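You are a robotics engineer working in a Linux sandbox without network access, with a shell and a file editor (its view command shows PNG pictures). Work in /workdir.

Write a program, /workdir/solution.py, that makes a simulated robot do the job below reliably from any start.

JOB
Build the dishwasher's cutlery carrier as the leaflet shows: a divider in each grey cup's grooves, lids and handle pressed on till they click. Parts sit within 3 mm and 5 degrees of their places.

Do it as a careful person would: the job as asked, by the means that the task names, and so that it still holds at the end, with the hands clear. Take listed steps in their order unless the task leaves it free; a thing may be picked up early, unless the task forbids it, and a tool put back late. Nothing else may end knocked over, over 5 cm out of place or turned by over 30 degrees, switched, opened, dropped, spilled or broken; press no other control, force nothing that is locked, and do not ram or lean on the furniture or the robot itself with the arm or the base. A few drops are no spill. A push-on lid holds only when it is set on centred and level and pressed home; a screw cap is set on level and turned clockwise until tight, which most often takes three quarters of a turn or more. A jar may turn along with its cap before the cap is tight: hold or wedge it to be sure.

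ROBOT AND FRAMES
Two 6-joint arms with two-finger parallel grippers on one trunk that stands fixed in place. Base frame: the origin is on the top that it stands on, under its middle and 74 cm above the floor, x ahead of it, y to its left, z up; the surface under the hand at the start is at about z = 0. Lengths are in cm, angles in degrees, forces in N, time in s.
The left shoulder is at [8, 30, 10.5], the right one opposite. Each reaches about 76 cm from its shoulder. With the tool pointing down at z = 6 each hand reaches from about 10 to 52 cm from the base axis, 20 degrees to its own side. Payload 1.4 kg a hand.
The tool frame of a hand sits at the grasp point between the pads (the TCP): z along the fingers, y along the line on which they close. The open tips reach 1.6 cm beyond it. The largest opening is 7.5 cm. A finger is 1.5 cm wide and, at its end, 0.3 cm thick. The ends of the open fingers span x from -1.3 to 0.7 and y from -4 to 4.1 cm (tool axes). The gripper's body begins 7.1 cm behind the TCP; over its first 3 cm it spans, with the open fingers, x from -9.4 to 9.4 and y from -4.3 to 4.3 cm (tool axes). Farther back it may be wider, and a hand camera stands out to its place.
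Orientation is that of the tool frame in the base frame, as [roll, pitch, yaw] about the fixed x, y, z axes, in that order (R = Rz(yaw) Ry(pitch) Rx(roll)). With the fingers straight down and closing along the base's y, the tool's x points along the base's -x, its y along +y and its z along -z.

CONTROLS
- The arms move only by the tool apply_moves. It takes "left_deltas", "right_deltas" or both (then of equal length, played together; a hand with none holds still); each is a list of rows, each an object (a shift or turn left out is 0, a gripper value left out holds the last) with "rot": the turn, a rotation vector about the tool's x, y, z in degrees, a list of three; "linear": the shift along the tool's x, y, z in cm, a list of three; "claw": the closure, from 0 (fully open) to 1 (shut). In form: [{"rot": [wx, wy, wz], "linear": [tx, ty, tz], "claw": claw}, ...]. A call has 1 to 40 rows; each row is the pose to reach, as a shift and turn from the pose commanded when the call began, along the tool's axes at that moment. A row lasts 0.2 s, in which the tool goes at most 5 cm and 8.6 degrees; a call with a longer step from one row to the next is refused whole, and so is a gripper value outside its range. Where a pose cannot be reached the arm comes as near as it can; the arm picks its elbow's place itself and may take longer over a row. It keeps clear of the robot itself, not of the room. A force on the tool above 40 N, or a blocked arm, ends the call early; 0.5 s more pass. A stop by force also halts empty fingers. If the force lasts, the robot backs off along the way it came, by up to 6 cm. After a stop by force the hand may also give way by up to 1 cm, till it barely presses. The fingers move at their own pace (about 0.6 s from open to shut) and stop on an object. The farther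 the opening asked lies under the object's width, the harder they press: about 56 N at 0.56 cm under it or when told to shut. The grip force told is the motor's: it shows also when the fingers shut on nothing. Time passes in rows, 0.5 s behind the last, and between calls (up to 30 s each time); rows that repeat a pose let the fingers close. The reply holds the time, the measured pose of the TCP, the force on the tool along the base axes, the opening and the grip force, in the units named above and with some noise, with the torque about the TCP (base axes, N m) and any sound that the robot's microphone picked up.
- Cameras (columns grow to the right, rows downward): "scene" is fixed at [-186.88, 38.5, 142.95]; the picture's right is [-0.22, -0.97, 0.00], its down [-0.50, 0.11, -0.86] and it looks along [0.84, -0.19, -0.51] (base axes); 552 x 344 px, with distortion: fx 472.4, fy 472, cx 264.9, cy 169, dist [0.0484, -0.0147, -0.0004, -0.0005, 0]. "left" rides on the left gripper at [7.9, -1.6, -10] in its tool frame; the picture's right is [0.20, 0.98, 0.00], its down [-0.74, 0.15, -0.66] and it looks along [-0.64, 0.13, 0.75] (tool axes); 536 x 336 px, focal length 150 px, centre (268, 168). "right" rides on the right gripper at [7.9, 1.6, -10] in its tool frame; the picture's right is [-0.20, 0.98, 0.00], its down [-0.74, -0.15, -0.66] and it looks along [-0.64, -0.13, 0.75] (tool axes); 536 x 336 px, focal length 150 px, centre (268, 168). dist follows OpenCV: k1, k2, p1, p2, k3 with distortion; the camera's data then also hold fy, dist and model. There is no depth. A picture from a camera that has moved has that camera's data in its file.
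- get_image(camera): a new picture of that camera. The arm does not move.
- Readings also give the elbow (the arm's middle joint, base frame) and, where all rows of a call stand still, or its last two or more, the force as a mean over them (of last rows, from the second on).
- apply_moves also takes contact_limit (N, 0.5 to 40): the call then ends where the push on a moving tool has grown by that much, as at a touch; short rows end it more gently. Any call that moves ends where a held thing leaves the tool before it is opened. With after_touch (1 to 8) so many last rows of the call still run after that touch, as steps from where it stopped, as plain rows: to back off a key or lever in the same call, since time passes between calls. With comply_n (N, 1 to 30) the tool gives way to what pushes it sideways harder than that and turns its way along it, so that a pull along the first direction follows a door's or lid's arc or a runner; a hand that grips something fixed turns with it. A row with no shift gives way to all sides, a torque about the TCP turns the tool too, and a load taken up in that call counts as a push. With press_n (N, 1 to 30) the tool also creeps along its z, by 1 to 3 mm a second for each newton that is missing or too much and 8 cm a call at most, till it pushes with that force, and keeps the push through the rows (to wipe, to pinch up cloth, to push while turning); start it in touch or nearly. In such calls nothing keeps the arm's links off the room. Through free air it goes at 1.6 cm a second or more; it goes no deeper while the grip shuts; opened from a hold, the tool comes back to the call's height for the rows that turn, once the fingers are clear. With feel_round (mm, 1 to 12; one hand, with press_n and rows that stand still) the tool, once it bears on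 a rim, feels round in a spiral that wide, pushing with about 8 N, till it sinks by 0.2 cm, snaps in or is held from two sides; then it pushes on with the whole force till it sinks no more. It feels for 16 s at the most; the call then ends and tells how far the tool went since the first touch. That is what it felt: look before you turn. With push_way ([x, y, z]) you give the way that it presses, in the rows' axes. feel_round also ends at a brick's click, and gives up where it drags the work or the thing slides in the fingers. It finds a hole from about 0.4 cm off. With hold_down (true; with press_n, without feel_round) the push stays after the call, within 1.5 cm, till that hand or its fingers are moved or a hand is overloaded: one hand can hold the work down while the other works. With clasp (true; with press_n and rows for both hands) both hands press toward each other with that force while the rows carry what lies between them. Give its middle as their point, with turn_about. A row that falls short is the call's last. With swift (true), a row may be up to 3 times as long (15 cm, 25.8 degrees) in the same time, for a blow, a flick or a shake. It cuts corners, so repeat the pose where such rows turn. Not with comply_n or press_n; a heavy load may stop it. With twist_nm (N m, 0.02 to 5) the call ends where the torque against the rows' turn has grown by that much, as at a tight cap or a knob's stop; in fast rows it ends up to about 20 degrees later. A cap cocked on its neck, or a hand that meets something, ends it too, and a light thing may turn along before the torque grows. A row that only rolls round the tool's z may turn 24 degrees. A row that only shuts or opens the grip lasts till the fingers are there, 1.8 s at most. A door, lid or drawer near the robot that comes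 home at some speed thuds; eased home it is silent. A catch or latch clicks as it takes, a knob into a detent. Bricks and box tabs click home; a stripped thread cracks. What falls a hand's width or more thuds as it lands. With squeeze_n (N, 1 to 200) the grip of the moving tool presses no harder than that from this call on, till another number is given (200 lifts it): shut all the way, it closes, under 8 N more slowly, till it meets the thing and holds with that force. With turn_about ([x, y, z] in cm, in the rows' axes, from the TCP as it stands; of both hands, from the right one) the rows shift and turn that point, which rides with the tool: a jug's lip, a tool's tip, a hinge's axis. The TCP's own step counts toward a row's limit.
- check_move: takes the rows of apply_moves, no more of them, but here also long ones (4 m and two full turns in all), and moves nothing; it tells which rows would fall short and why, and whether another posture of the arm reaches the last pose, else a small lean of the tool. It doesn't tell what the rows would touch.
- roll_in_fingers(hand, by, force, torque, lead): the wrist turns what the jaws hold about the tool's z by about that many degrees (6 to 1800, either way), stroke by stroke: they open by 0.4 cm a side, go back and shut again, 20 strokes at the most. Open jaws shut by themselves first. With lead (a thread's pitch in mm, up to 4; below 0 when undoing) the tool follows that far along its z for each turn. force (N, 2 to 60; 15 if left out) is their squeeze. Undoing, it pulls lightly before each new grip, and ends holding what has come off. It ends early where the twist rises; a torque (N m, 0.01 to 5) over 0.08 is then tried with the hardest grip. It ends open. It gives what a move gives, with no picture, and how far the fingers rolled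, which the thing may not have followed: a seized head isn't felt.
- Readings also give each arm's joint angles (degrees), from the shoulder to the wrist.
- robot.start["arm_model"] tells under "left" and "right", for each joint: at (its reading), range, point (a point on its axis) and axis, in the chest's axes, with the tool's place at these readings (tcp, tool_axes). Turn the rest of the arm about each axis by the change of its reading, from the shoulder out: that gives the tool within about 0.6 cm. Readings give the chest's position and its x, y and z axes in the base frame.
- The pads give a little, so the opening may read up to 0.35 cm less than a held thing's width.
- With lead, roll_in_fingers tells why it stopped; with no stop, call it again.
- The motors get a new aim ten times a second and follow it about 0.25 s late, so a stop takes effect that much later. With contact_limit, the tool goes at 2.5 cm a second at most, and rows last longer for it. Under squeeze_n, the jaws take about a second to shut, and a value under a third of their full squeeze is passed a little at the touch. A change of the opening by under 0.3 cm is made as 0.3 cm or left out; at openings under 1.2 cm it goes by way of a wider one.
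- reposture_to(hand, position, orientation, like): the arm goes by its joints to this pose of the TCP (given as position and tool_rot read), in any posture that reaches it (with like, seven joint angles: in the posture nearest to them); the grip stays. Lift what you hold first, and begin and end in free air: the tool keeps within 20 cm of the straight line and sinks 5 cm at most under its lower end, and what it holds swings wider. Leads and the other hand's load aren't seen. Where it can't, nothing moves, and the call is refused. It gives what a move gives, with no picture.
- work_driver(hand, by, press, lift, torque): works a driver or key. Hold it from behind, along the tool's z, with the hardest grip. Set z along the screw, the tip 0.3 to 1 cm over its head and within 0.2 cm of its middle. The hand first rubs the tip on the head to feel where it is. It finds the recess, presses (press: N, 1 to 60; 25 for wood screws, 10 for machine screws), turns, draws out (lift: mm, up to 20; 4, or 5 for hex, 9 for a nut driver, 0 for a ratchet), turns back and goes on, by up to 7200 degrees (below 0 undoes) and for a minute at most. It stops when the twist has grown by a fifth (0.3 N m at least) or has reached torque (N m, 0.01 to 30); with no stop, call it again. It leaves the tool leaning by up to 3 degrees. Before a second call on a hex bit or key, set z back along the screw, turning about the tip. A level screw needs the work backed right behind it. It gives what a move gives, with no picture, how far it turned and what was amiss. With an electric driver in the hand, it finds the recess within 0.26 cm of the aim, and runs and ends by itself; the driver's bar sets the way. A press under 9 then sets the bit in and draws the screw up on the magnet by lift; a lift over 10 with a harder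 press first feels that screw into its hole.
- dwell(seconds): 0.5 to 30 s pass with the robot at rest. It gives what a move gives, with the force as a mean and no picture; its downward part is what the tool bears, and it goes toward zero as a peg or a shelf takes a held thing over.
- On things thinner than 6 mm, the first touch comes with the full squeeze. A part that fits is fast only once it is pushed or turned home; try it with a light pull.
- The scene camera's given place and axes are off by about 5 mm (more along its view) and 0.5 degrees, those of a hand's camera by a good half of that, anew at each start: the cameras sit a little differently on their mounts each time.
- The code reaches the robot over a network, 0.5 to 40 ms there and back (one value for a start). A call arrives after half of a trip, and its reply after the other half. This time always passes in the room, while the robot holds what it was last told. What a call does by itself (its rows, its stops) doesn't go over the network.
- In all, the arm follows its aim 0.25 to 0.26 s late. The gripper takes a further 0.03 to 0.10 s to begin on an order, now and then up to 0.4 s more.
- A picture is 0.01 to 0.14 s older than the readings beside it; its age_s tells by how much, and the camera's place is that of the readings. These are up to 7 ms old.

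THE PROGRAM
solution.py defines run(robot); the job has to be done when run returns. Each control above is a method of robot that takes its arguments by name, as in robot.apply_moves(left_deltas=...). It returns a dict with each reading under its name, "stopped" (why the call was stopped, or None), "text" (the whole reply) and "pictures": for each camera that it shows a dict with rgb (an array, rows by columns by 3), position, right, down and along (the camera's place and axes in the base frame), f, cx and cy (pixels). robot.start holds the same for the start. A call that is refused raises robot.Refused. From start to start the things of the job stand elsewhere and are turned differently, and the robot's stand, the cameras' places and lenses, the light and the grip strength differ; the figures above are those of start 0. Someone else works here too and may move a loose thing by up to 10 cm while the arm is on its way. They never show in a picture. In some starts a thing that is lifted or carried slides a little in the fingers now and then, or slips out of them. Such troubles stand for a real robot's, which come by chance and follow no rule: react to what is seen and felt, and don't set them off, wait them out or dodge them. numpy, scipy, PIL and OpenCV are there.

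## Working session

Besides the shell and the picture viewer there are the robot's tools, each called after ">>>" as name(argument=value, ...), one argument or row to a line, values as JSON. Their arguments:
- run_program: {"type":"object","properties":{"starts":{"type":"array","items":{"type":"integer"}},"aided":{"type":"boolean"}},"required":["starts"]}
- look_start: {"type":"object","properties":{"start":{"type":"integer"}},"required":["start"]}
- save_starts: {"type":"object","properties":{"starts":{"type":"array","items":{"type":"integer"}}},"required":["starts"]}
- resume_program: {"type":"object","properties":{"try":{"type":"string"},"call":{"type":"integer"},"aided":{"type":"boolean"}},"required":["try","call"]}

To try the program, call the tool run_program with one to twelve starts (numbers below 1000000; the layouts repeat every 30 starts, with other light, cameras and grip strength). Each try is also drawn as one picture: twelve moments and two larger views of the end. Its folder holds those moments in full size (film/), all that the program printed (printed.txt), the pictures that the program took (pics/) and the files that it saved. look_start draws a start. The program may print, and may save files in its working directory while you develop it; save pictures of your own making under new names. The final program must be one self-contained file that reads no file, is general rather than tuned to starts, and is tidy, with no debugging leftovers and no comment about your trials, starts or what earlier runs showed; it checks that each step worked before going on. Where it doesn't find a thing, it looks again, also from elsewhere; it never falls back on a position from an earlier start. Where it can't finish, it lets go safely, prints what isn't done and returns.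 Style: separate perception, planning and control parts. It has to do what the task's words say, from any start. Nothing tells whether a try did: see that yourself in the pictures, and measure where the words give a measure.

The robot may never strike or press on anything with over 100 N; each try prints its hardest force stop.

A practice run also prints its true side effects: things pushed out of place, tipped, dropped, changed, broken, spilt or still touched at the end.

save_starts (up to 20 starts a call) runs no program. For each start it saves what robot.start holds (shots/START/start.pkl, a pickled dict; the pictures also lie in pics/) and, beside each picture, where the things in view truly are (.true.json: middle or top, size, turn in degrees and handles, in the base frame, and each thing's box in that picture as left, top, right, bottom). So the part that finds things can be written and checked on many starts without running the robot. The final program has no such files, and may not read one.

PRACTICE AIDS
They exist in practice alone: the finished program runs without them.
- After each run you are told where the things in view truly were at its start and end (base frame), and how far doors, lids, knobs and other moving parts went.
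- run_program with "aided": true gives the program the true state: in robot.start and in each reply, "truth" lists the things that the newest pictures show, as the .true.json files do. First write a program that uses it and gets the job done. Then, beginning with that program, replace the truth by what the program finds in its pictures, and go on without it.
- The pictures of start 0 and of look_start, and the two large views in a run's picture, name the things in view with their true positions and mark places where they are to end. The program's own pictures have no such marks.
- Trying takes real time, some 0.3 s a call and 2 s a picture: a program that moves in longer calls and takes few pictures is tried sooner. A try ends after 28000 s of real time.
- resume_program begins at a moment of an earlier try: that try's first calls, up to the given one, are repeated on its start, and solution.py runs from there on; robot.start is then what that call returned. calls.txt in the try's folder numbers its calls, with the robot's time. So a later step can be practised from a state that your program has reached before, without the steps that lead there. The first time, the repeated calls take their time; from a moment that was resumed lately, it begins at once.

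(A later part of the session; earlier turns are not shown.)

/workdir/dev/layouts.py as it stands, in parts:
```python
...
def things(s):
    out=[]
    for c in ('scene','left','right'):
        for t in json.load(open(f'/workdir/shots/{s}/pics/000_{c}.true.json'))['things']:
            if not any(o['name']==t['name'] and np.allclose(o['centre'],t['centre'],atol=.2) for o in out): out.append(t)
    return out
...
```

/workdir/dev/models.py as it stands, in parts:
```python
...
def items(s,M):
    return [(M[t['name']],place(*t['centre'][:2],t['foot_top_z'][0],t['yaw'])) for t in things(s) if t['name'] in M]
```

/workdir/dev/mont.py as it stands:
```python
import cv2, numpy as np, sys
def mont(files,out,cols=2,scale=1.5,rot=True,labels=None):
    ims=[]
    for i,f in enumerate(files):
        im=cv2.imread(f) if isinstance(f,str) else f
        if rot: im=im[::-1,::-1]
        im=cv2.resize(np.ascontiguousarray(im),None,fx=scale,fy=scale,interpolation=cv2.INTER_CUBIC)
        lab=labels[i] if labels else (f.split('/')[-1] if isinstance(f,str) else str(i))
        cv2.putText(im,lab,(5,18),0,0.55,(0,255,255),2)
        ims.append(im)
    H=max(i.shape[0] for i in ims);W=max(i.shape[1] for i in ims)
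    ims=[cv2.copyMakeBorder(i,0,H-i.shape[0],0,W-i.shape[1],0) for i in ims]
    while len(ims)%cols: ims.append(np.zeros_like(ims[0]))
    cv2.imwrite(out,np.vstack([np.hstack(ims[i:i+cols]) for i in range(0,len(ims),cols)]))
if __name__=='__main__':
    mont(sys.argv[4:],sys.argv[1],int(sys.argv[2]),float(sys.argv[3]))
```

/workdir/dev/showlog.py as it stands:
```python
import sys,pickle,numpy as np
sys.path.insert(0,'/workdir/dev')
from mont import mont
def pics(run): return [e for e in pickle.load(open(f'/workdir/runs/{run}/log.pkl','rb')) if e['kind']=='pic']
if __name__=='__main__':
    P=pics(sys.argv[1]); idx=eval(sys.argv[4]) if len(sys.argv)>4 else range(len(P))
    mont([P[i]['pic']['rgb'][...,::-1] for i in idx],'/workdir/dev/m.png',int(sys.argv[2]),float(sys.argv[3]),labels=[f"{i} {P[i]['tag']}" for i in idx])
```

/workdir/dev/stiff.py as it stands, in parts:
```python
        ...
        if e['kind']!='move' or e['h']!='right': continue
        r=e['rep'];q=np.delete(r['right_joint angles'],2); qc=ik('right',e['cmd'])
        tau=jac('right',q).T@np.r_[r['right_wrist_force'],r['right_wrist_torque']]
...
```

View /workdir/dev/m.png

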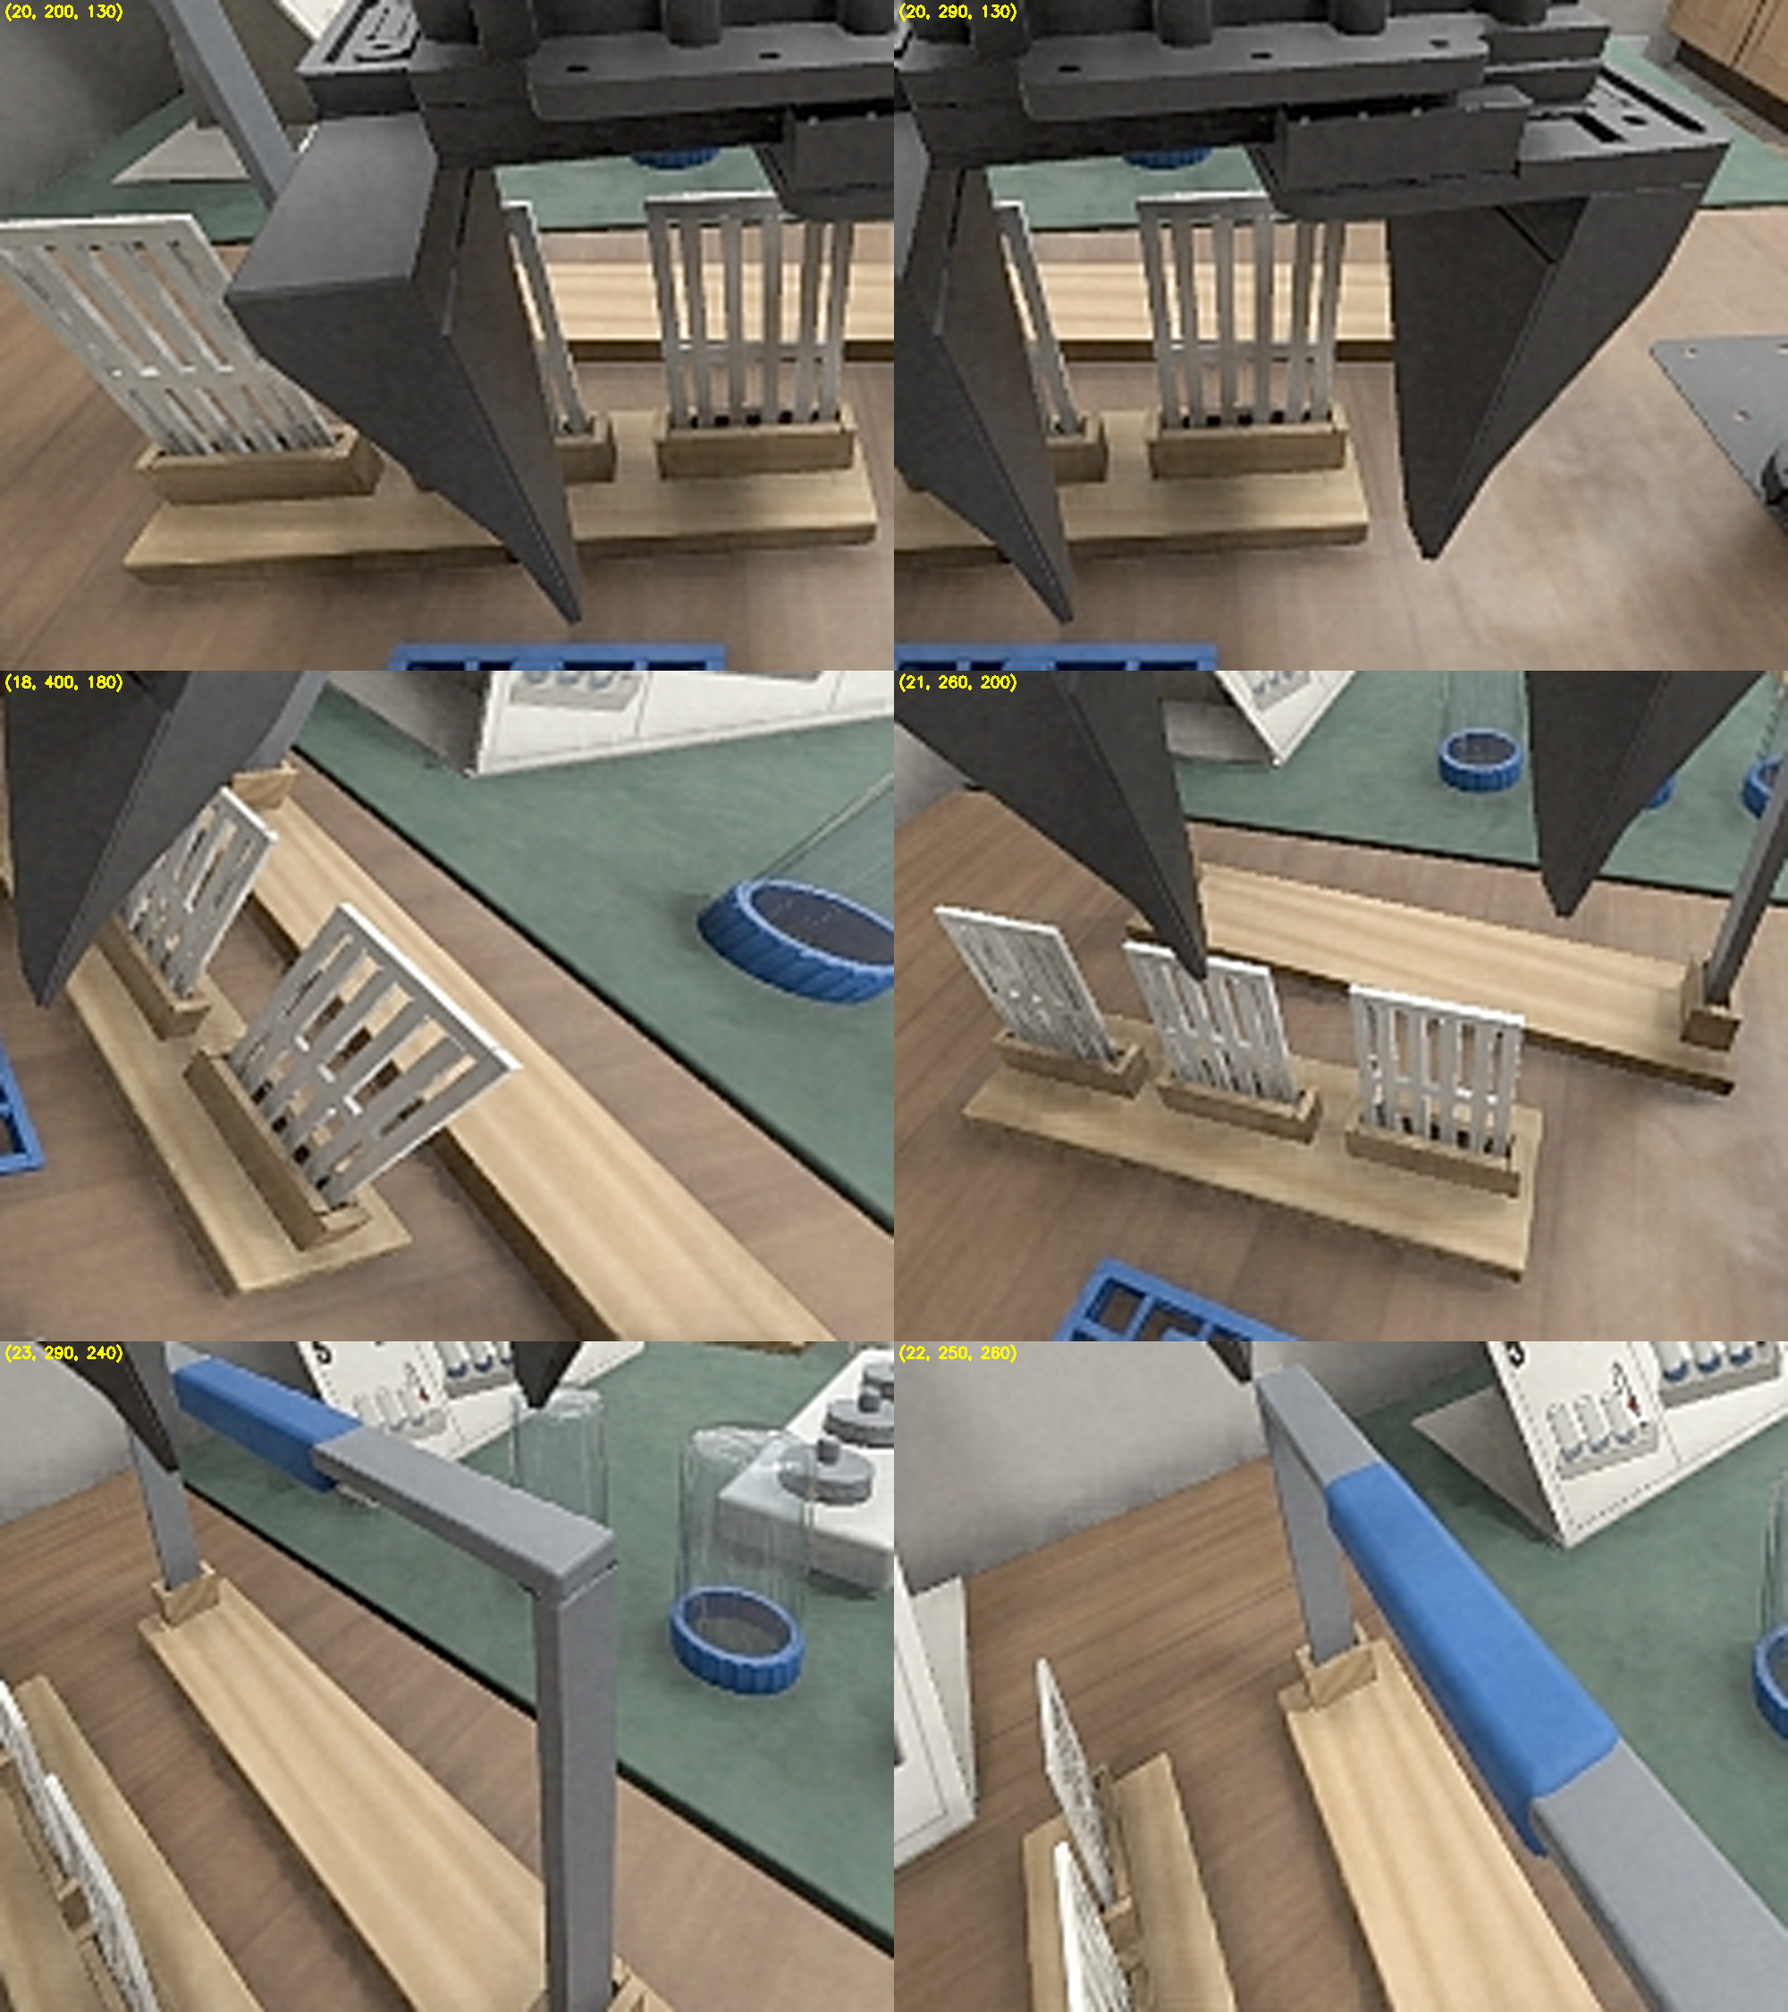

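```bash
mkdir -p /workdir/src; cd /workdir/src; cat > a_geometry.py <<'E'
"""Builds the dishwasher's cutlery carrier: cups, dividers, lids and handle, in the leaflet's order.

Lengths are in cm and angles in degrees, unless a name says otherwise. A pose is a 4 x 4 matrix.
A twist is a small motion: a shift, then a rotation vector in radians.
"""
import itertools

import cv2
import numpy as np
from scipy.spatial.transform import Rotation


class Setback(Exception):
    """A step did not work out; the job looks again and goes on from what it sees."""


# ======================================================================================
# Geometry
# ======================================================================================

def shift(x, y, z):
    pose = np.eye(4)
    pose[:3, 3] = x, y, z
    return pose


def turn(axis, degrees):
    """The rotation about 'x', 'y' or 'z'; an array of angles gives an array of poses."""
    angle = np.radians(degrees)
    i, j = {"x": (1, 2), "y": (2, 0), "z": (0, 1)}[axis]
    pose = np.zeros(np.shape(angle) + (4, 4)) + np.eye(4)
    pose[..., i, i] = pose[..., j, j] = np.cos(angle)
    pose[..., j, i] = np.sin(angle)
    pose[..., i, j] = -np.sin(angle)
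    return pose


def inverse(pose):
    result = np.zeros_like(pose)
    result[..., :3, :3] = np.swapaxes(pose[..., :3, :3], -1, -2)
    result[..., :3, 3:] = -result[..., :3, :3] @ pose[..., :3, 3:]
    result[..., 3, 3] = 1
    return result


def carry(pose, points):
    return points @ np.swapaxes(pose[..., :3, :3], -1, -2) + pose[..., None, :3, 3]


def from_twist(twist):
    pose = shift(*twist[:3])
    pose[:3, :3] = cv2.Rodrigues(np.array(twist[3:], float))[0]
    return pose


def to_twist(pose):
    return np.r_[pose[:3, 3], Rotation.from_matrix(pose[:3, :3]).as_rotvec()]


def adjoint(pose):
    """Turns a twist in the pose's own axes into one in its parent's axes."""
    x, y, z = pose[:3, 3]
    result = np.zeros((6, 6))
    result[:3, :3] = result[3:, 3:] = pose[:3, :3]
    result[:3, 3:] = np.array([[0, -z, y], [z, 0, -x], [-y, x, 0]]) @ pose[:3, :3]
    return result


def spread(*sigmas):
    """The variances of a twist, from three deviations in cm and three in degrees."""
    return np.r_[sigmas[:3], np.radians(sigmas[3:])] ** 2


def gap(a, b):
    """The distance and the angle between two poses."""
    twist = to_twist(inverse(a) @ b)
    return np.linalg.norm(twist[:3]), np.degrees(np.linalg.norm(twist[3:]))


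def heading(pose):
    return np.degrees(np.arctan2(pose[1, 0], pose[0, 0]))


def on_table(x, y, yaw):
    return shift(x, y, 0) @ turn("z", yaw)


def pointing_down(position, yaw=0.0, pitch=0.0):
    """A tool pose whose camera faces along yaw, the fingers leaning that way by pitch."""
    return shift(*position) @ turn("z", yaw) @ turn("y", 180 - pitch)


def raised(pose, height):
    return shift(0, 0, height) @ pose


def between(a, b, share):
    return a @ from_twist(share * to_twist(inverse(a) @ b))


def beads(start, end, step):
    count = int(np.ceil(np.linalg.norm(np.subtract(end, start)[:3]) / step)) + 1
    return np.linspace(start, end, count)


# ======================================================================================
# The robot's build
# ======================================================================================

SIDES = {"left": 1, "right": -1}
JOINT_LOW = np.array([-148.0, -88, 2, -88, 2, -118])
JOINT_HIGH = np.array([173.0, 118, 175, 88, 178, 118])
UPPER_ARM, FOREARM, WRIST_LINK = 26.4, np.array([24.5, 0, 6.0]), 7.4
TOOL = shift(16.63, 0, -4.4) @ turn("y", 90)
OPEN = 7.5


def arm_base(sign):
    return shift(6, 30 * sign, 10.49)


def link_frames(sign, joints):
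    """The frames of the six joints and of the tool, for one posture or an array of them."""
    q = np.moveaxis(joints, -1, 0)
    steps = [turn("z", -sign * q[0]),
             shift(2, 0, 0) @ turn("y", q[1]),
             shift(0, 0, UPPER_ARM) @ turn("y", q[2] - 90),
             shift(*FOREARM) @ turn("y", q[3]),
             shift(WRIST_LINK, 0, 0) @ turn("z", sign * (q[4] - 90)),
             turn("x", -sign * q[5]),
             TOOL]
    return list(itertools.accumulate(steps, np.matmul, initial=arm_base(sign)))[1:]


def joint_axes(sign, frames):
    """Each joint's twist per radian, as columns, in the base frame."""
    columns = [(-sign, 2), (1, 1), (1, 1), (1, 1), (sign, 2), (-sign, 0)]
    axes = np.stack([way * f[..., :3, k] for (way, k), f in zip(columns, frames)], -2)
    origins = np.stack([f[..., :3, 3] for f in frames[:6]], -2)
    return np.swapaxes(np.concatenate([np.cross(origins, axes), axes], -1), -1, -2)


def solve_joints(sign, tool):
    """The elbow-up posture that gives a tool pose (or an array of them); NaN beyond reach."""
    wrist = inverse(arm_base(sign)) @ tool @ inverse(TOOL)
    x, y, z = np.moveaxis(wrist[..., :3, 3], -1, 0)
    azimuth = np.degrees(np.arctan2(y, x))
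    local = turn("z", -azimuth) @ wrist
    side = np.degrees(np.arcsin(np.clip(local[..., 1, 0], -1, 1)))
    pitch = (np.degrees(np.arctan2(-local[..., 2, 0], local[..., 0, 0])) + 90) % 360 - 90
    rest = turn("z", -side) @ turn("y", -pitch) @ local
    roll = np.degrees(np.arctan2(rest[..., 2, 1], rest[..., 1, 1]))
    out = np.hypot(x, y) - 2 - WRIST_LINK * np.cos(np.radians(pitch))
    up = z + WRIST_LINK * np.sin(np.radians(pitch))
    span, fore = np.hypot(out, up), np.linalg.norm(FOREARM)
    with np.errstate(invalid="ignore"):
        at_elbow = np.arccos((UPPER_ARM ** 2 + fore ** 2 - span ** 2) / (2 * UPPER_ARM * fore))
        at_shoulder = np.arccos((UPPER_ARM ** 2 + span ** 2 - fore ** 2) / (2 * UPPER_ARM * span))
    shoulder = np.degrees(np.arctan2(out, up) - at_shoulder)
    elbow = 180 - np.degrees(at_elbow - np.arctan2(FOREARM[2], FOREARM[0]))
    return np.stack([-sign * azimuth, shoulder, elbow, pitch - shoulder - elbow + 90,
                     90 + sign * side, -sign * roll], -1)


def joint_room(joints):
    """Degrees left to the nearest joint limit."""
    return np.nan_to_num(np.minimum(joints - JOINT_LOW, JOINT_HIGH - joints).min(-1), nan=-99)


def gravity_torques(sign, frames):
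    """What the links' weight puts on each joint, in N m."""
    masses = [(1, (0, 0, 13), 1.4), (2, (12, 0, 5), 1.0), (3, (5, 0, 2), 0.45),
              (4, (0, 0, 0), 0.4), (5, (7, 0, 0), 0.7)]
    axes = joint_axes(sign, frames)
    torques = 0
    for link, centre, mass in masses:
        x, y = np.moveaxis((frames[link] @ np.r_[centre, 1])[..., :2, None], -2, 0)
        rise = axes[..., 2, :] + axes[..., 3, :] * y - axes[..., 4, :] * x
        torques = torques - 0.098 * mass * rise * (np.arange(6) <= link)
    return torques


def camera_mount(sign):
    pose = shift(7.92, -1.64 * sign, -10.02)
    axes = [[0.2035 * sign, 0.979, 0], [-0.7385, 0.1535 * sign, -0.6566], [-0.643, 0.1337 * sign, 0.7542]]
    pose[:3, :3] = Rotation.from_matrix(np.transpose(axes)).as_matrix()
    return pose


# A finger's corners in the tool frame; y counts outward from its gripping face.
FINGER = np.array([[0.75, 0, 1.4], [0.75, 0.25, 1.4], [-0.5, 0, 1.6], [-0.5, 0.25, 1.6],
                   [0.8, 0, -1.3], [0.8, 0.75, -1.3], [-2.4, 0, -1.3], [-2.4, 0.75, -1.3],
                   [0.8, 0, -5.6], [0.8, 2.45, -5.6], [-5.8, 0, -5.6], [-5.8, 2.5, -5.6]])

# The outline of the open right hand as its camera sees it: line ends in the tool frame.
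HAND_OUTLINE = np.array([
    [-5.20, 6.43, -6.10, 0.73, 6.22, -6.27], [0.80, 6.17, -5.54, 0.83, 4.52, -1.64],
    [0.83, 4.40, -1.23, 0.83, 3.98, 1.07], [-4.53, 3.81, -5.17, -0.26, 3.65, 0.97],
    [0.69, -6.02, -6.82, 0.67, -6.03, -5.08], [0.69, -5.98, -4.89, 0.68, -4.48, -1.25],
    [0.70, -4.38, -0.83, 0.76, -3.95, 1.13], [-4.14, -3.68, -3.78, -0.40, -3.63, 1.14],
    [-0.02, 2.99, -7.10, -0.04, 0.16, -7.12], [0.48, -0.46, -6.35, 0.46, -1.54, -6.32],
    [-4.02, 2.76, -10.17, -4.02, 2.83, -9.19], [-4.05, -2.87, -10.15, -4.03, -2.91, -9.01],
]).reshape(-1, 2, 3)


def finger_corners(opening):
    return [(FINGER + [0, opening / 2, 0]) * [1, way, 1] for way in (1, -1)]


E
cat > b_parts.py <<'E'
# ======================================================================================
# The parts
# ======================================================================================

class Solid:
    """A shape that is symmetric in x and y, built by adding and cutting out boxes in turn.

    A box is (x0, x1, y0, y1, z0, z1, filled). The shape keeps points along its edges.
    """

    def __init__(self, boxes, spacing=0.3):
        mirrored = [(np.round([sorted((sx * b[0], sx * b[1])), sorted((sy * b[2], sy * b[3])), b[4:6]], 3), b[6])
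                    for b in boxes for sx in (1, -1) for sy in (1, -1)]
        self.cuts = [np.unique([ends[axis] for ends, _ in mirrored]) for axis in range(3)]
        self.filled = np.zeros([len(c) + 1 for c in self.cuts], bool)
        for ends, filled in mirrored:
            self.filled[tuple(slice(*np.searchsorted(c, e) + 1) for c, e in zip(self.cuts, ends))] = filled
        self.low, self.high = (np.array([c[end] for c in self.cuts]) for end in (0, -1))
        rows = np.concatenate([row for axis in range(3) for row in self._edges(axis, spacing)])
        self.points, self.along, self.outward = rows[:, :3], rows[:, 3:6], rows[:, 6:9]
        self.convex = rows[:, 9] > 0

    def _edges(self, a, spacing):
        """Yields rows of point, direction, outward signs and convexity for the edges along axis a."""
        b, c = (a + 1) % 3, (a + 2) % 3
        cells = self.filled.transpose(a, b, c).astype(int)
        codes = cells[:, :-1, :-1] + 2 * cells[:, 1:, :-1] + 4 * cells[:, :-1, 1:] + 8 * cells[:, 1:, 1:]
        corners = {1: (1, 1, 1), 2: (-1, 1, 1), 4: (1, -1, 1), 8: (-1, -1, 1),
                   14: (-1, -1, 0), 13: (1, -1, 0), 11: (-1, 1, 0), 7: (1, 1, 0)}
        for j, k in zip(*np.nonzero(np.isin(codes, list(corners)).any(0))):
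            stop = 0
            for code, run in itertools.groupby(codes[:, j, k]):
                start, stop = stop, stop + len(list(run))
                if code not in corners:
                    continue
                first, last = self.cuts[a][start - 1], self.cuts[a][stop - 1]
                if last - first > 0.32:
                    rows = np.zeros((max(1, round((last - first) / spacing)), 10))
                    rows[:, a] = first + (np.arange(len(rows)) + 0.5) / len(rows) * (last - first)
                    rows[:, [b, c, 3 + a]] = self.cuts[b][j], self.cuts[c][k], 1
                    rows[:, [6 + b, 6 + c, 9]] = corners[code]
                    yield rows

    def hides(self, eye, points):
        """Whether the shape lies between the eye and each point."""
        rays = points - eye
        rays[np.abs(rays) < 1e-9] = 1e-9
        ends = np.stack([self.low - eye, self.high - eye])[:, None] / rays
        near, far = np.maximum(ends.min(0).max(1), 0), np.minimum(ends.max(0).min(1), 1)
        hidden = np.zeros(len(points), bool)
        index = np.nonzero(near < far)[0]
        if len(index):
            rays = rays[index]
            steps = np.concatenate([(c - e) / r[:, None] for c, e, r in zip(self.cuts, eye, rays.T)], 1)
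            steps = np.sort(np.clip(steps, near[index, None], far[index, None]), 1)
            row, column = np.nonzero(np.diff(steps) > 1e-6)
            middles = eye + (steps[row, column] + steps[row, column + 1])[:, None] / 2 * rays[row]
            inside = self.filled[tuple(np.searchsorted(c, m) for c, m in zip(self.cuts, middles.T))]
            hidden[index[row[inside]]] = True
        return hidden


class Kind:
    """A sort of thing: its colour, its plain body (boxes) and the openings that detail it."""

    def __init__(self, name, colour, body, details=(), spacing=0.3):
        self.name, self.colour = name, colour
        self.plain = Solid([box + (True,) for box in body], spacing)
        self.fine = Solid([box + (True,) for box in body] + list(details), spacing)
        corners = np.reshape(body, (-1, 3, 2))
        self.box_middles, self.box_halves = corners.mean(2), np.diff(corners)[..., 0] / 2


def holes(xs, ys, zs):
    return [(*x, *y, *z, False) for x in xs for y in ys for z in zs]


def slots(middles, width):
    return [(m - width / 2, m + width / 2) for m in middles]


CUP_HEIGHT, CUP_FLOOR = 10.0, 0.3
CUP_BODY = [(2.6, 2.9, -4.5, 4.5, 0, 10), (-2.9, 2.9, 4.2, 4.5, 0, 10), (-2.9, 2.9, -4.5, 4.5, 0, 0.3)]
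CUP_SLOTS = (holes(slots((0, 1.04, 2.08), 0.4), [(4.2, 4.5)], [(1, 3.6), (4.2, 8.8)])
             + holes([(2.6, 2.9)], slots(0.975 * np.arange(0.5, 4), 0.4), [(1, 3.6), (4.2, 8.8)]))
LID_BODY = [(-2.9, 2.9, -4.5, 4.5, 0.7, 1), (-1.5, 1.5, -0.5, 0.5, 1, 2.6)]
LID_SKIRT = [(2.4, 2.55, 0, 4.15, 0, 0.7, True), (0, 2.55, 4.0, 4.15, 0, 0.7, True)]

GREY_CUP = Kind("grey cup", "light", CUP_BODY, CUP_SLOTS)
GREEN_CUP = Kind("green cup", "green", CUP_BODY, CUP_SLOTS)
BLUE_LID = Kind("slotted lid", "blue", LID_BODY,
                LID_SKIRT + holes([(0, 0.8), (1.13, 2.4)], [(0.17, 2.08), (2.42, 4)], [(0.7, 1)]))
GREEN_LID = Kind("mesh lid", "green", LID_BODY, LID_SKIRT)
DIVIDER = Kind("divider", "light", [(-2.55, 2.55, -0.13, 0.13, 0, 8.9)],
               holes([(0, 0.26), (0.76, 1.28), (1.78, 2.05)], [(0, 0.13)], [(0.5, 4.2), (4.7, 8.4)]))
FRAME = Kind("frame", "dark",
             [(-12.5, 12.5, -4.85, 4.85, 0, 0.35), (-12.5, 12.5, 4.62, 4.85, 0, 2.85),
              (-0.1, 0.1, -4.85, 4.85, 0, 2.85), (6.1, 6.3, -4.85, 4.85, 0, 2.85),
              (12.3, 12.5, -4.85, 4.85, 0, 2.85), (13.0, 14.45, -1.43, 1.43, 0, 3.6)],
             holes([(k * 1.045 + 0.21, min(k * 1.045 + 0.84, 12.1)) for k in range(12)],
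                   [(0.2, 2.22), (2.62, 4.4)], [(0, 0.35)])
             + [(12.5, 14.8, 0, 1.2, 0, 0.35, True), (12.5, 13.0, 0, 0.8, 0, 2.5, True),
                (13.27, 14.2, 0, 1.18, 0.35, 3.6, False)])
HANDLE = Kind("handle", "mixed", [(13.45, 14.05, -1, 1, 0, 17.6), (-14.05, 14.05, -1, 1, 16.95, 17.6),
                                  (-5.5, 5.5, -1.15, 1.15, 16.05, 17.75)])
DIVIDER_STAND = Kind("divider stand", "wood", [(-11.5, 11.5, -3, 3, 0, 1.2), (-3, 3, -0.6, 0.6, 0, 3),
                                               (4.8, 10.8, -0.6, 0.6, 0, 3)], spacing=0.5)
HANDLE_STAND = Kind("handle stand", "wood", [(-15, 15, -3, 3, 0, 1.2), (13, 14.5, -1.45, 1.45, 0, 3.4)],
                    spacing=0.5)
LEAFLET = Kind("leaflet", "paper", [(-21, 21, -0.1, 0.1, 0, 28.2)], spacing=1.0)

STAND_FLOOR, DIVIDER_PITCH = 1.2, 7.8
FRAME_FLOOR, FRAME_WALL, SOCKET_TOP, BAY_PITCH = 0.35, 2.85, 3.6, 6.2
LID_SKIRT_HEIGHT = 0.7


E
cat > c_perception.py <<'E'
# ======================================================================================
# Perception
# ======================================================================================

class Picture:
    """A hand camera's picture, prepared for measuring edges and colours."""

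    def __init__(self, shot, sign):
        rgb = shot["rgb"].astype(np.float32)
        self.height, self.width = rgb.shape[:2]
        self.focal, self.centre = shot["f"], np.array([shot["cx"], shot["cy"]]) - 0.5
        self.tone = cv2.GaussianBlur(np.log(rgb + 20), (0, 0), 0.6)
        self.rgb, self.sign = rgb, sign
        self.blind = np.zeros(rgb.shape[:2], np.uint8)

    def cover_hand(self, tool_in_camera, opening):
        """Marks the pixels that the camera's own hand takes up."""
        housing = np.array([[73, 168], [-47, 168], [-87, 128], [-117, 83], [-104, 56], [108, 56], [103, 108]])
        cv2.fillPoly(self.blind, [np.int32(housing * [-self.sign, 1] + self.centre + 0.5)], 1)
        for corners in finger_corners(opening):
            for piece in (corners[:8], corners[4:]):
                pixels = np.int32(np.round(self.project(carry(tool_in_camera, piece))))
                cv2.fillConvexPoly(self.blind, cv2.convexHull(pixels), 1)
        self.blind = cv2.dilate(self.blind, np.ones((5, 5), np.uint8))

    def project(self, points):
        return self.focal * points[..., :2] / np.maximum(points[..., 2:], 0.5) + self.centre

    def shows(self, points):
        """Whether points (in the camera's axes) fall into the free part of the picture."""
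        pixels = self.project(points)
        inside = (points[..., 2] > 1.5) & (pixels > 2).all(-1) & (pixels < [self.width - 3, self.height - 3]).all(-1)
        return inside & (self.lookup(self.blind, pixels) == 0)

    def lookup(self, layer, pixels):
        columns = np.clip(pixels[..., 0] + 0.5, 0, self.width - 1).astype(int)
        rows = np.clip(pixels[..., 1] + 0.5, 0, self.height - 1).astype(int)
        return layer[rows, columns]

    def edges_across(self, pixels, normals, reach):
        """Scans across each pixel in half-pixel steps: the edges' offsets and strengths (0 to 1)."""
        steps = np.arange(-reach - 1, reach + 1.1, 0.5, dtype=np.float32)
        line = np.float32(pixels)[:, None] + steps[:, None] * np.float32(normals)[:, None]
        sideways = np.float32(normals[:, None, ::-1] * [1, -1])
        profile = sum(cv2.remap(self.tone, line + k * sideways, None, cv2.INTER_LINEAR,
                                borderMode=cv2.BORDER_REPLICATE) for k in (-1, 0, 1)) / 3
        red, green, blue = np.moveaxis(profile[:, 2:] - profile[:, :-2], -1, 0)
        grey = (red + green + blue) / 3
        slope = np.sqrt(grey ** 2 + 4 * ((red - grey) ** 2 + (green - grey) ** 2 + (blue - grey) ** 2))
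        before, here, after = slope[:, :-2], slope[:, 1:-1], slope[:, 2:]
        peak = (here >= after) & (here > before)
        offsets = steps[2:-2] + 0.25 * peak * (before - after) / np.minimum(before - 2 * here + after, -1e-6)
        return offsets, peak * here ** 2 / (here ** 2 + 0.06 ** 2)


class Edges:
    """Points on a thing's edges, in its own axes, that a picture should show."""

    def __init__(self, picture, points, along):
        self.picture, self.points, self.along = picture, points, along

    @classmethod
    def in_view(cls, picture, solid, pose, screens=(), most=600):
        """The solid's edges that neither it nor the screens (solid, pose in the camera) hide."""
        eye = inverse(pose)[:3, 3]
        facing = ((eye - solid.points) * solid.outward > 0).sum(1)
        wanted = np.where(solid.convex, facing > 0, facing == 2) & picture.shows(carry(pose, solid.points))
        index = np.nonzero(wanted)[0]
        index = index[np.linspace(0, len(index) - 1, min(len(index), 2 * most)).astype(int)]
        lifted = solid.points + 0.02 * solid.outward
        for other, other_pose in [*screens, (solid, pose)]:
            camera = inverse(other_pose)
            index = index[~other.hides(camera[:3, 3], carry(camera @ pose, lifted[index]))]
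        index = index[np.linspace(0, len(index) - 1, min(len(index), most)).astype(int)]
        return cls(picture, solid.points[index], solid.along[index])

    def linearise(self, pose):
        """Pixels, normals, the pixels' shift along these per twist of the thing, and weights."""
        points, along = carry(pose, self.points), self.along @ pose[:3, :3].T
        depth = np.maximum(points[:, 2:], 1.0)
        tangents = along[:, :2] * depth - points[:, :2] * along[:, 2:]
        lengths = np.linalg.norm(tangents, axis=1, keepdims=True) + 1e-9
        normals = tangents[:, ::-1] * [-1, 1] / lengths
        scale = self.picture.focal / depth
        gradient = np.c_[normals, -(normals * points[:, :2] / depth).sum(1)] * scale @ pose[:3, :3]
        weights = np.minimum(0.15 * lengths * scale / depth, 1)[:, 0]
        return self.picture.project(points), normals, np.c_[gradient, np.cross(self.points, gradient)], weights

    def doubt(self, pose, covariance):
        """How many pixels the edges may be off."""
        _, _, jacobian, weights = self.linearise(pose)
        return np.sqrt(np.average((jacobian @ covariance * jacobian).sum(1), weights=weights))

    def search(self, pose, twist, covariance, scale, rng):
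        """The best of many twists that move the edges by about `scale` pixels."""
        pixels, normals, jacobian, weights = self.linearise(pose @ from_twist(twist))
        prior = np.linalg.inv(covariance)
        narrowed = np.linalg.inv(prior + jacobian.T * weights @ jacobian / (weights.sum() * scale ** 2))
        trials = rng.standard_normal((700, 6)) @ np.linalg.cholesky(narrowed).T * 1.3
        trials[0] = 0
        reach, width = np.ceil(3 * scale), max(0.8, scale / 3)
        _, strengths = self.picture.edges_across(pixels, normals, reach)
        table = np.zeros_like(strengths)
        for k in range(-int(4 * width), int(4 * width) + 1):
            np.maximum(table, np.roll(strengths, k, 1) * np.float32(np.exp(-(k / width) ** 2 / 8)), out=table)
        table[:, [0, -1]] = 0.2
        columns = np.clip(2 * (np.float32(trials) @ np.float32(jacobian.T) + reach) + 0.5, 0, table.shape[1] - 1)
        scores = table[np.arange(len(table)), columns.astype(np.int32)] @ weights / weights.sum()
        trials += twist
        return trials[np.argmax(scores - 0.004 * (trials @ prior * trials).sum(1))]

    def refine(self, pose, twist, covariance):
        """Draws the edges onto the nearest ones in the picture: twist, its information and a score."""
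        prior = np.linalg.inv(covariance)
        for width in (1.5, 1.2, 1.0, 0.8, 0.8):
            pixels, normals, jacobian, weights = self.linearise(pose @ from_twist(twist))
            offsets, strengths = self.picture.edges_across(pixels, normals, np.ceil(2.5 * width))
            strengths = strengths * np.exp(-0.5 * (offsets / width) ** 2)
            best = np.arange(len(pixels)), strengths.argmax(1)
            weighted = jacobian.T * weights * strengths[best] / width ** 2
            information = weighted @ jacobian
            twist = twist + np.linalg.solve(information + prior, weighted @ offsets[best] - prior @ twist)
        return twist, information, np.average(strengths[best], weights=weights)


class Fit:
    """Where a picture shows a thing that was expected at `pose` in the camera, give or take `covariance`."""

    def __init__(self, picture, kind, pose, covariance, screens, rng):
        self.twist, self.score, self.size = np.zeros(6), 0.0, 0.0
        edges = Edges.in_view(picture, kind.plain, pose, screens, 250)
        if len(edges.points) < 15:
            return
        scale = min(1.5 * edges.doubt(pose, covariance), 14)
        while scale > 4:
            self.twist = edges.search(pose, self.twist, covariance, scale, rng)
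            scale /= 2
        edges = Edges.in_view(picture, kind.fine, pose @ from_twist(self.twist), screens)
        if len(edges.points) < 15:
            return
        while scale > 1.2:
            self.twist = edges.search(pose, self.twist, covariance, scale, rng)
            scale /= 2
        self.twist, self.information, self.score = edges.refine(pose, self.twist, covariance)
        self.pose = pose @ from_twist(self.twist)
        self.size = edges.linearise(self.pose)[3].sum()


class Hand:
    """What is known of one arm: its readings, and by how much the true hand lies off them."""

    BASE, OFFSET, SAG, PLAY, TOOL, MOUNT = (slice(k, k + 6) for k in range(0, 36, 6))
    PLAY_VARIANCE = np.array([0.15, 0.15, 0.2, 0.25, 0.3, 0.3]) ** 2

    def __init__(self, world, side):
        self.world, self.side, self.sign = world, side, SIDES[side]
        mean = np.zeros(36)
        mean[self.BASE] = 0, 0, -0.3, 0, np.radians(-1.1), 0
        mean[self.SAG] = 0, 0.07, 0.07, 0.5, 0.15, 0
        self.slot = world.extend(mean, np.r_[
            spread(0.8, 0.3, 0.4, 0.3, 0.5, 0.3), np.square([0.5, 0.6, 1, 1, 1.3, 2]),
            np.square([0.01, 0.04, 0.1, 0.2, 0.2, 0.01]), self.PLAY_VARIANCE,
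            spread(0.25, 0.25, 0.3, 0.3, 0.3, 0.3), spread(0.15, 0.16, 0.25, 0.2, 0.2, 0.2)])
        self.joints, self.opening = None, OPEN

    def read(self, reply):
        """Takes new readings; the joints' play is forgotten as far as the arm has moved."""
        joints = np.delete(reply[self.side + "_joint angles"], 2)
        if self.joints is not None:
            moved = np.abs(joints - self.joints)
            kept = np.exp(-(moved + 0.3 * moved.max()) / 25)
            self.world.fade(self.slot[self.PLAY], kept, self.PLAY_VARIANCE * (1 - kept ** 2))
        self.joints, self.opening = joints, reply[self.side + "_grip_width"]

    def frames(self, joints):
        """The true frames of links and tool at these joint readings."""
        errors = self.world.state[self.slot]
        sag = errors[self.SAG] * gravity_torques(self.sign, link_frames(self.sign, joints))
        base = arm_base(self.sign) @ from_twist(errors[self.BASE]) @ inverse(arm_base(self.sign))
        frames = [base @ f for f in link_frames(self.sign, joints + errors[self.OFFSET] + errors[self.PLAY] + sag)]
        frames[-1] = frames[-1] @ from_twist(errors[self.TOOL])
        return frames

    def joints_for(self, tool):
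        """The joint readings at which the tool truly has this pose (or array of poses)."""
        joints = wanted = solve_joints(self.sign, tool)
        for _ in range(3):
            joints = joints + wanted - solve_joints(self.sign, self.frames(joints)[-1])
        return joints

    def pose(self):
        return self.frames(self.joints)[-1]

    def mount(self):
        return camera_mount(self.sign) @ from_twist(self.world.state[self.slot[self.MOUNT]])

    def locate(self):
        """The tool's pose, and its twist in the base frame per change of the world's state."""
        frames = self.frames(self.joints)
        per_degree = np.radians(joint_axes(self.sign, frames))
        torques = gravity_torques(self.sign, frames)
        jacobian = np.zeros((6, len(self.world.state)))
        jacobian[:, self.slot[:self.MOUNT.start]] = np.hstack([
            adjoint(arm_base(self.sign)), per_degree, per_degree * torques, per_degree, adjoint(frames[-1])])
        return frames[-1], jacobian

    def locate_camera(self):
        tool, jacobian = self.locate()
        camera = tool @ self.mount()
        jacobian[:, self.slot[self.MOUNT]] = adjoint(camera)
        return camera, jacobian


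class Part:
    """A thing whose pose is tracked: on the table, in a hand or seated in another part."""

    def __init__(self, world, kind):
        self.world, self.kind = world, kind
        self.slot = world.extend(np.zeros(6), np.ones(6))
        self.parent, self.anchor = None, np.eye(4)

    def put(self, parent, pose, variances):
        """Sets the pose anew, in the axes of the parent (None for the table)."""
        self.parent, self.anchor = parent, pose
        self.world.fade(self.slot, np.zeros(6), variances)

    def loosen(self, variances):
        self.world.fade(self.slot, np.ones(6), variances)

    def local(self):
        return self.anchor @ from_twist(self.world.state[self.slot])

    def pose(self):
        return self.local() if self.parent is None else self.parent.pose() @ self.local()

    def locate(self):
        pose, jacobian = np.eye(4), np.zeros((6, len(self.world.state)))
        if self.parent is not None:
            pose, jacobian = self.parent.locate()
        pose = pose @ self.local()
        jacobian[:, self.slot] = adjoint(pose)
        return pose, jacobian


class World:
    """A Kalman filter over both arms' errors and the poses of all things found."""

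    GOOD_SCORE, GOOD_SIZE = 0.45, 30
    MODEL_ERROR = np.diag(spread(0.025, 0.025, 0.03, 0.15, 0.15, 0.15))

    def __init__(self):
        self.state, self.covariance = np.zeros(0), np.zeros((0, 0))
        self.rng = np.random.default_rng(0)
        self.hands = {side: Hand(self, side) for side in SIDES}
        self.parts = []

    def extend(self, mean, variances):
        slot = len(self.state) + np.arange(len(mean))
        self.state = np.r_[self.state, mean]
        self.covariance = np.pad(self.covariance, (0, len(mean)))
        self.covariance[slot, slot] = variances
        return slot

    def fade(self, slot, kept, variances):
        self.state[slot] *= kept
        self.covariance[slot] *= kept[:, None]
        self.covariance[:, slot] *= kept
        self.covariance[slot, slot] += variances

    def add(self, kind, parent, pose, variances):
        self.parts.append(Part(self, kind))
        self.parts[-1].put(parent, pose, variances)
        return self.parts[-1]

    def seen_from(self, hand, thing):
        """A thing's pose in the hand's camera, and its own twist per change of the state."""
        camera, camera_jacobian = hand.locate_camera()
        pose, jacobian = thing.locate()
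        return inverse(camera) @ pose, adjoint(inverse(pose)) @ (jacobian - camera_jacobian)

    def absorb(self, hand, thing, twist, information):
        """Corrects the state by a fit of the thing in the hand's picture."""
        pose, jacobian = self.seen_from(hand, thing)
        measured, start = pose @ from_twist(twist), self.state.copy()
        damping = np.linalg.inv(np.eye(6) + information @ self.MODEL_ERROR)
        pull = damping @ np.linalg.solve(jacobian @ self.covariance @ jacobian.T, twist)
        information = damping @ information
        for _ in range(2):
            pose, jacobian = self.seen_from(hand, thing)
            cross = self.covariance @ jacobian.T
            gain = cross @ np.linalg.inv(np.eye(6) + information @ jacobian @ cross)
            miss = to_twist(inverse(pose) @ measured) + jacobian @ (self.state - start)
            self.state = start + gain @ (pull + information @ miss)
        self.covariance -= gain @ information @ cross.T
        self.covariance = (self.covariance + self.covariance.T) / 2

    def measure_mount(self, hand, picture):
        """Finds how the camera sits on the open hand from the hand's outline."""
        lines = HAND_OUTLINE * [1, -hand.sign, 1]
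        points = np.concatenate([np.linspace(a, b, 21)[1::2] for a, b in lines])
        along = np.repeat(lines[:, 1] - lines[:, 0], 10, 0)
        edges = Edges(picture, points, along / np.linalg.norm(along, axis=1, keepdims=True))
        pose, jacobian = self.seen_from(hand, hand)
        covariance, twist = jacobian @ self.covariance @ jacobian.T, np.zeros(6)
        for scale in (6, 3, 1.5):
            twist = edges.search(pose, twist, covariance, scale, self.rng)
        twist, information, score = edges.refine(pose, twist, covariance)
        if score > self.GOOD_SCORE:
            self.absorb(hand, hand, twist, information)

    def screens(self, hand, but=None):
        camera = inverse(hand.pose() @ hand.mount())
        return {part: (part.kind.plain, camera @ part.pose()) for part in self.parts if part is not but}

    def fit(self, hand, picture, part, screens):
        pose, jacobian = self.seen_from(hand, part)
        others = [screen for other, screen in screens.items() if other is not part]
        return Fit(picture, part.kind, pose, jacobian @ self.covariance @ jacobian.T, others, self.rng)

    def track(self, hand, picture, most=7):
        """Fits the things that show best, the largest first, and returns their fits."""
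        screens = self.screens(hand)
        sizes = {}
        for part, (solid, pose) in screens.items():
            points = carry(pose, solid.points[::8])
            sizes[part] = np.sum(picture.shows(points) / np.maximum(np.linalg.norm(points, axis=1), 15) ** 2)
        fits = {}
        for part in sorted(sizes, key=sizes.get, reverse=True)[:most]:
            fit = fits[part] = self.fit(hand, picture, part, screens)
            if fit.score > self.GOOD_SCORE and fit.size > self.GOOD_SIZE:
                self.absorb(hand, part, fit.twist, fit.information)
                screens = self.screens(hand)
        return fits


E
cat > ../dev/build.py <<'E'
import glob
def build(out='/workdir/dev/prog.py'):
    open(out,'w').write(''.join(open(f).read() for f in sorted(glob.glob('/workdir/src/*.py'))).rstrip()+'\n')
if __name__=='__main__': build()
E
cat > ../dev/util.py <<'E'
import os; os.environ['OMP_NUM_THREADS']='1'; os.environ['OPENBLAS_NUM_THREADS']='1'
import sys,pickle,time,numpy as np,cv2
sys.path.insert(0,'/workdir/dev')
from prog import *
from mont import mont
np.set_printoptions(precision=2,suppress=True,linewidth=200)
KIND={'cutlery cup':GREY_CUP,'small-parts cup':GREEN_CUP,'slotted lid':BLUE_LID,'mesh lid':GREEN_LID,'divider':DIVIDER,'carrier frame':FRAME,'carrier handle':HANDLE,'divider stand':DIVIDER_STAND,'handle stand':HANDLE_STAND}
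def tpose(t): return shift(*t['centre'][:2],t['foot_top_z'][0])@turn('z',t['yaw'])
def overlay(w,hand,pic,S=3,fits=None,parts=None):
    im=cv2.resize(np.ascontiguousarray((255*(pic.rgb[...,::-1]/255.)**.8).astype(np.uint8)),None,fx=S,fy=S,interpolation=cv2.INTER_CUBIC)
    sc=w.screens(hand)
    for p,(so,T) in sc.items():
        if parts and p not in parts: continue
        e=Edges.in_view(pic,p.kind.fine,T,[v for k,v in sc.items() if k is not p],2000)
        for u,v in (pic.project(carry(T,e.points))+.5)*S-.5: cv2.circle(im,(int(u*8),int(v*8)),6,(0,255,255) if p.parent is hand else (0,0,255),-1,cv2.LINE_AA,3)
    c,_=cv2.findContours(cv2.resize(pic.blind,None,fx=S,fy=S),cv2.RETR_LIST,cv2.CHAIN_APPROX_SIMPLE); cv2.drawContours(im,c,-1,(0,255,0),1)
    return im
def mkpic(hand,shot):
    p=Picture(shot,hand.sign); p.cover_hand(inverse(hand.mount()),hand.opening); return p
E
cd ../dev; cat > t_track.py <<'E'
from util import *
from showlog import pics
from layouts import things
run=sys.argv[1]; s=int(run.split('start')[1])
w=World(); rng=np.random.default_rng(0); tr={}
for t in things(s):
    if t['name'] in KIND:
        p=w.add(KIND[t['name']],None,tpose(t)@on_table(*rng.normal(0,.4,2),rng.normal(0,2)),spread(.5,.5,.02,.05,.05,3)); tr[p]=tpose(t)
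ims=[];cnt={'left':0,'right':0}
for i,e in enumerate(pics(run)):
    h=w.hands[e['h']]; h.read(e['rep']); t0=time.time()
    pic=mkpic(h,e['pic'])
    if cnt[e['h']]<2 and h.opening>7.4: w.measure_mount(h,pic); cnt[e['h']]+=1; pic=mkpic(h,e['pic'])
    T0=h.pose(); fits=w.track(h,pic)
    print(i,e['h'][0],'%.2fs'%(time.time()-t0),'moved %.2f %.2f'%gap(T0,h.pose()),' '.join('%s:%.2f/%d'%(p.kind.name[:2]+p.kind.name[-3:],f.score,f.size) for p,f in fits.items()))
    if i in eval(sys.argv[2]): ims.append(overlay(w,h,pic,2))
for p in w.parts: 
    d=to_twist(p.pose()@inverse(tr[p])); print(p.kind.name,p.pose()[:3,3]-tr[p][:3,3],np.degrees(d[3:]))
for h in w.hands.values(): print(w.state[h.slot].reshape(6,6)*np.array([[1,1,1,57,57,57],[1]*6,[1]*6,[1]*6,[1,1,1,57,57,57],[1,1,1,57,57,57]]))
mont(ims,'m.png',2,1)
E
python3 build.py; python3 t_track.py 006_start20 '(0,3,8,27)'
```

```text
0 r 0.20s moved 0.46 3.21 grcup:0.59/406 sllid:0.66/451 dider:0.68/347 melid:0.80/205 grcup:0.54/511 hadle:0.70/189 diand:0.59/49
1 r 0.17s moved 0.24 0.43 frame:0.67/452 diand:0.61/197 grcup:0.73/449 hadle:0.60/392 sllid:0.70/494 sllid:0.65/440 grcup:0.63/578
2 r 0.11s moved 0.19 0.19 frame:0.63/573 sllid:0.63/423 sllid:0.66/451 grcup:0.49/310 melid:0.81/141 grcup:0.68/409 sllid:0.59/237
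3 r 0.10s moved 0.05 0.23 frame:0.64/572 grcup:0.56/364 grcup:0.62/384 sllid:0.65/429 melid:0.75/192 grcup:0.56/202 grcup:0.39/193
4 r 0.08s moved 0.16 0.15 grcup:0.57/570 grcup:0.57/406 grcup:0.62/457 grcup:0.45/331 melid:0.74/118 sllid:0.72/38 frame:0.00/0
5 r 0.09s moved 0.09 0.16 grcup:0.62/399 frame:0.67/585 grcup:0.72/414 grcup:0.49/177 sllid:0.64/469 grcup:0.38/294 melid:0.64/153
6 r 0.11s moved 0.20 0.41 frame:0.63/562 grcup:0.69/394 grcup:0.41/254 sllid:0.67/462 grcup:0.64/242 sllid:0.63/372 sllid:0.61/341
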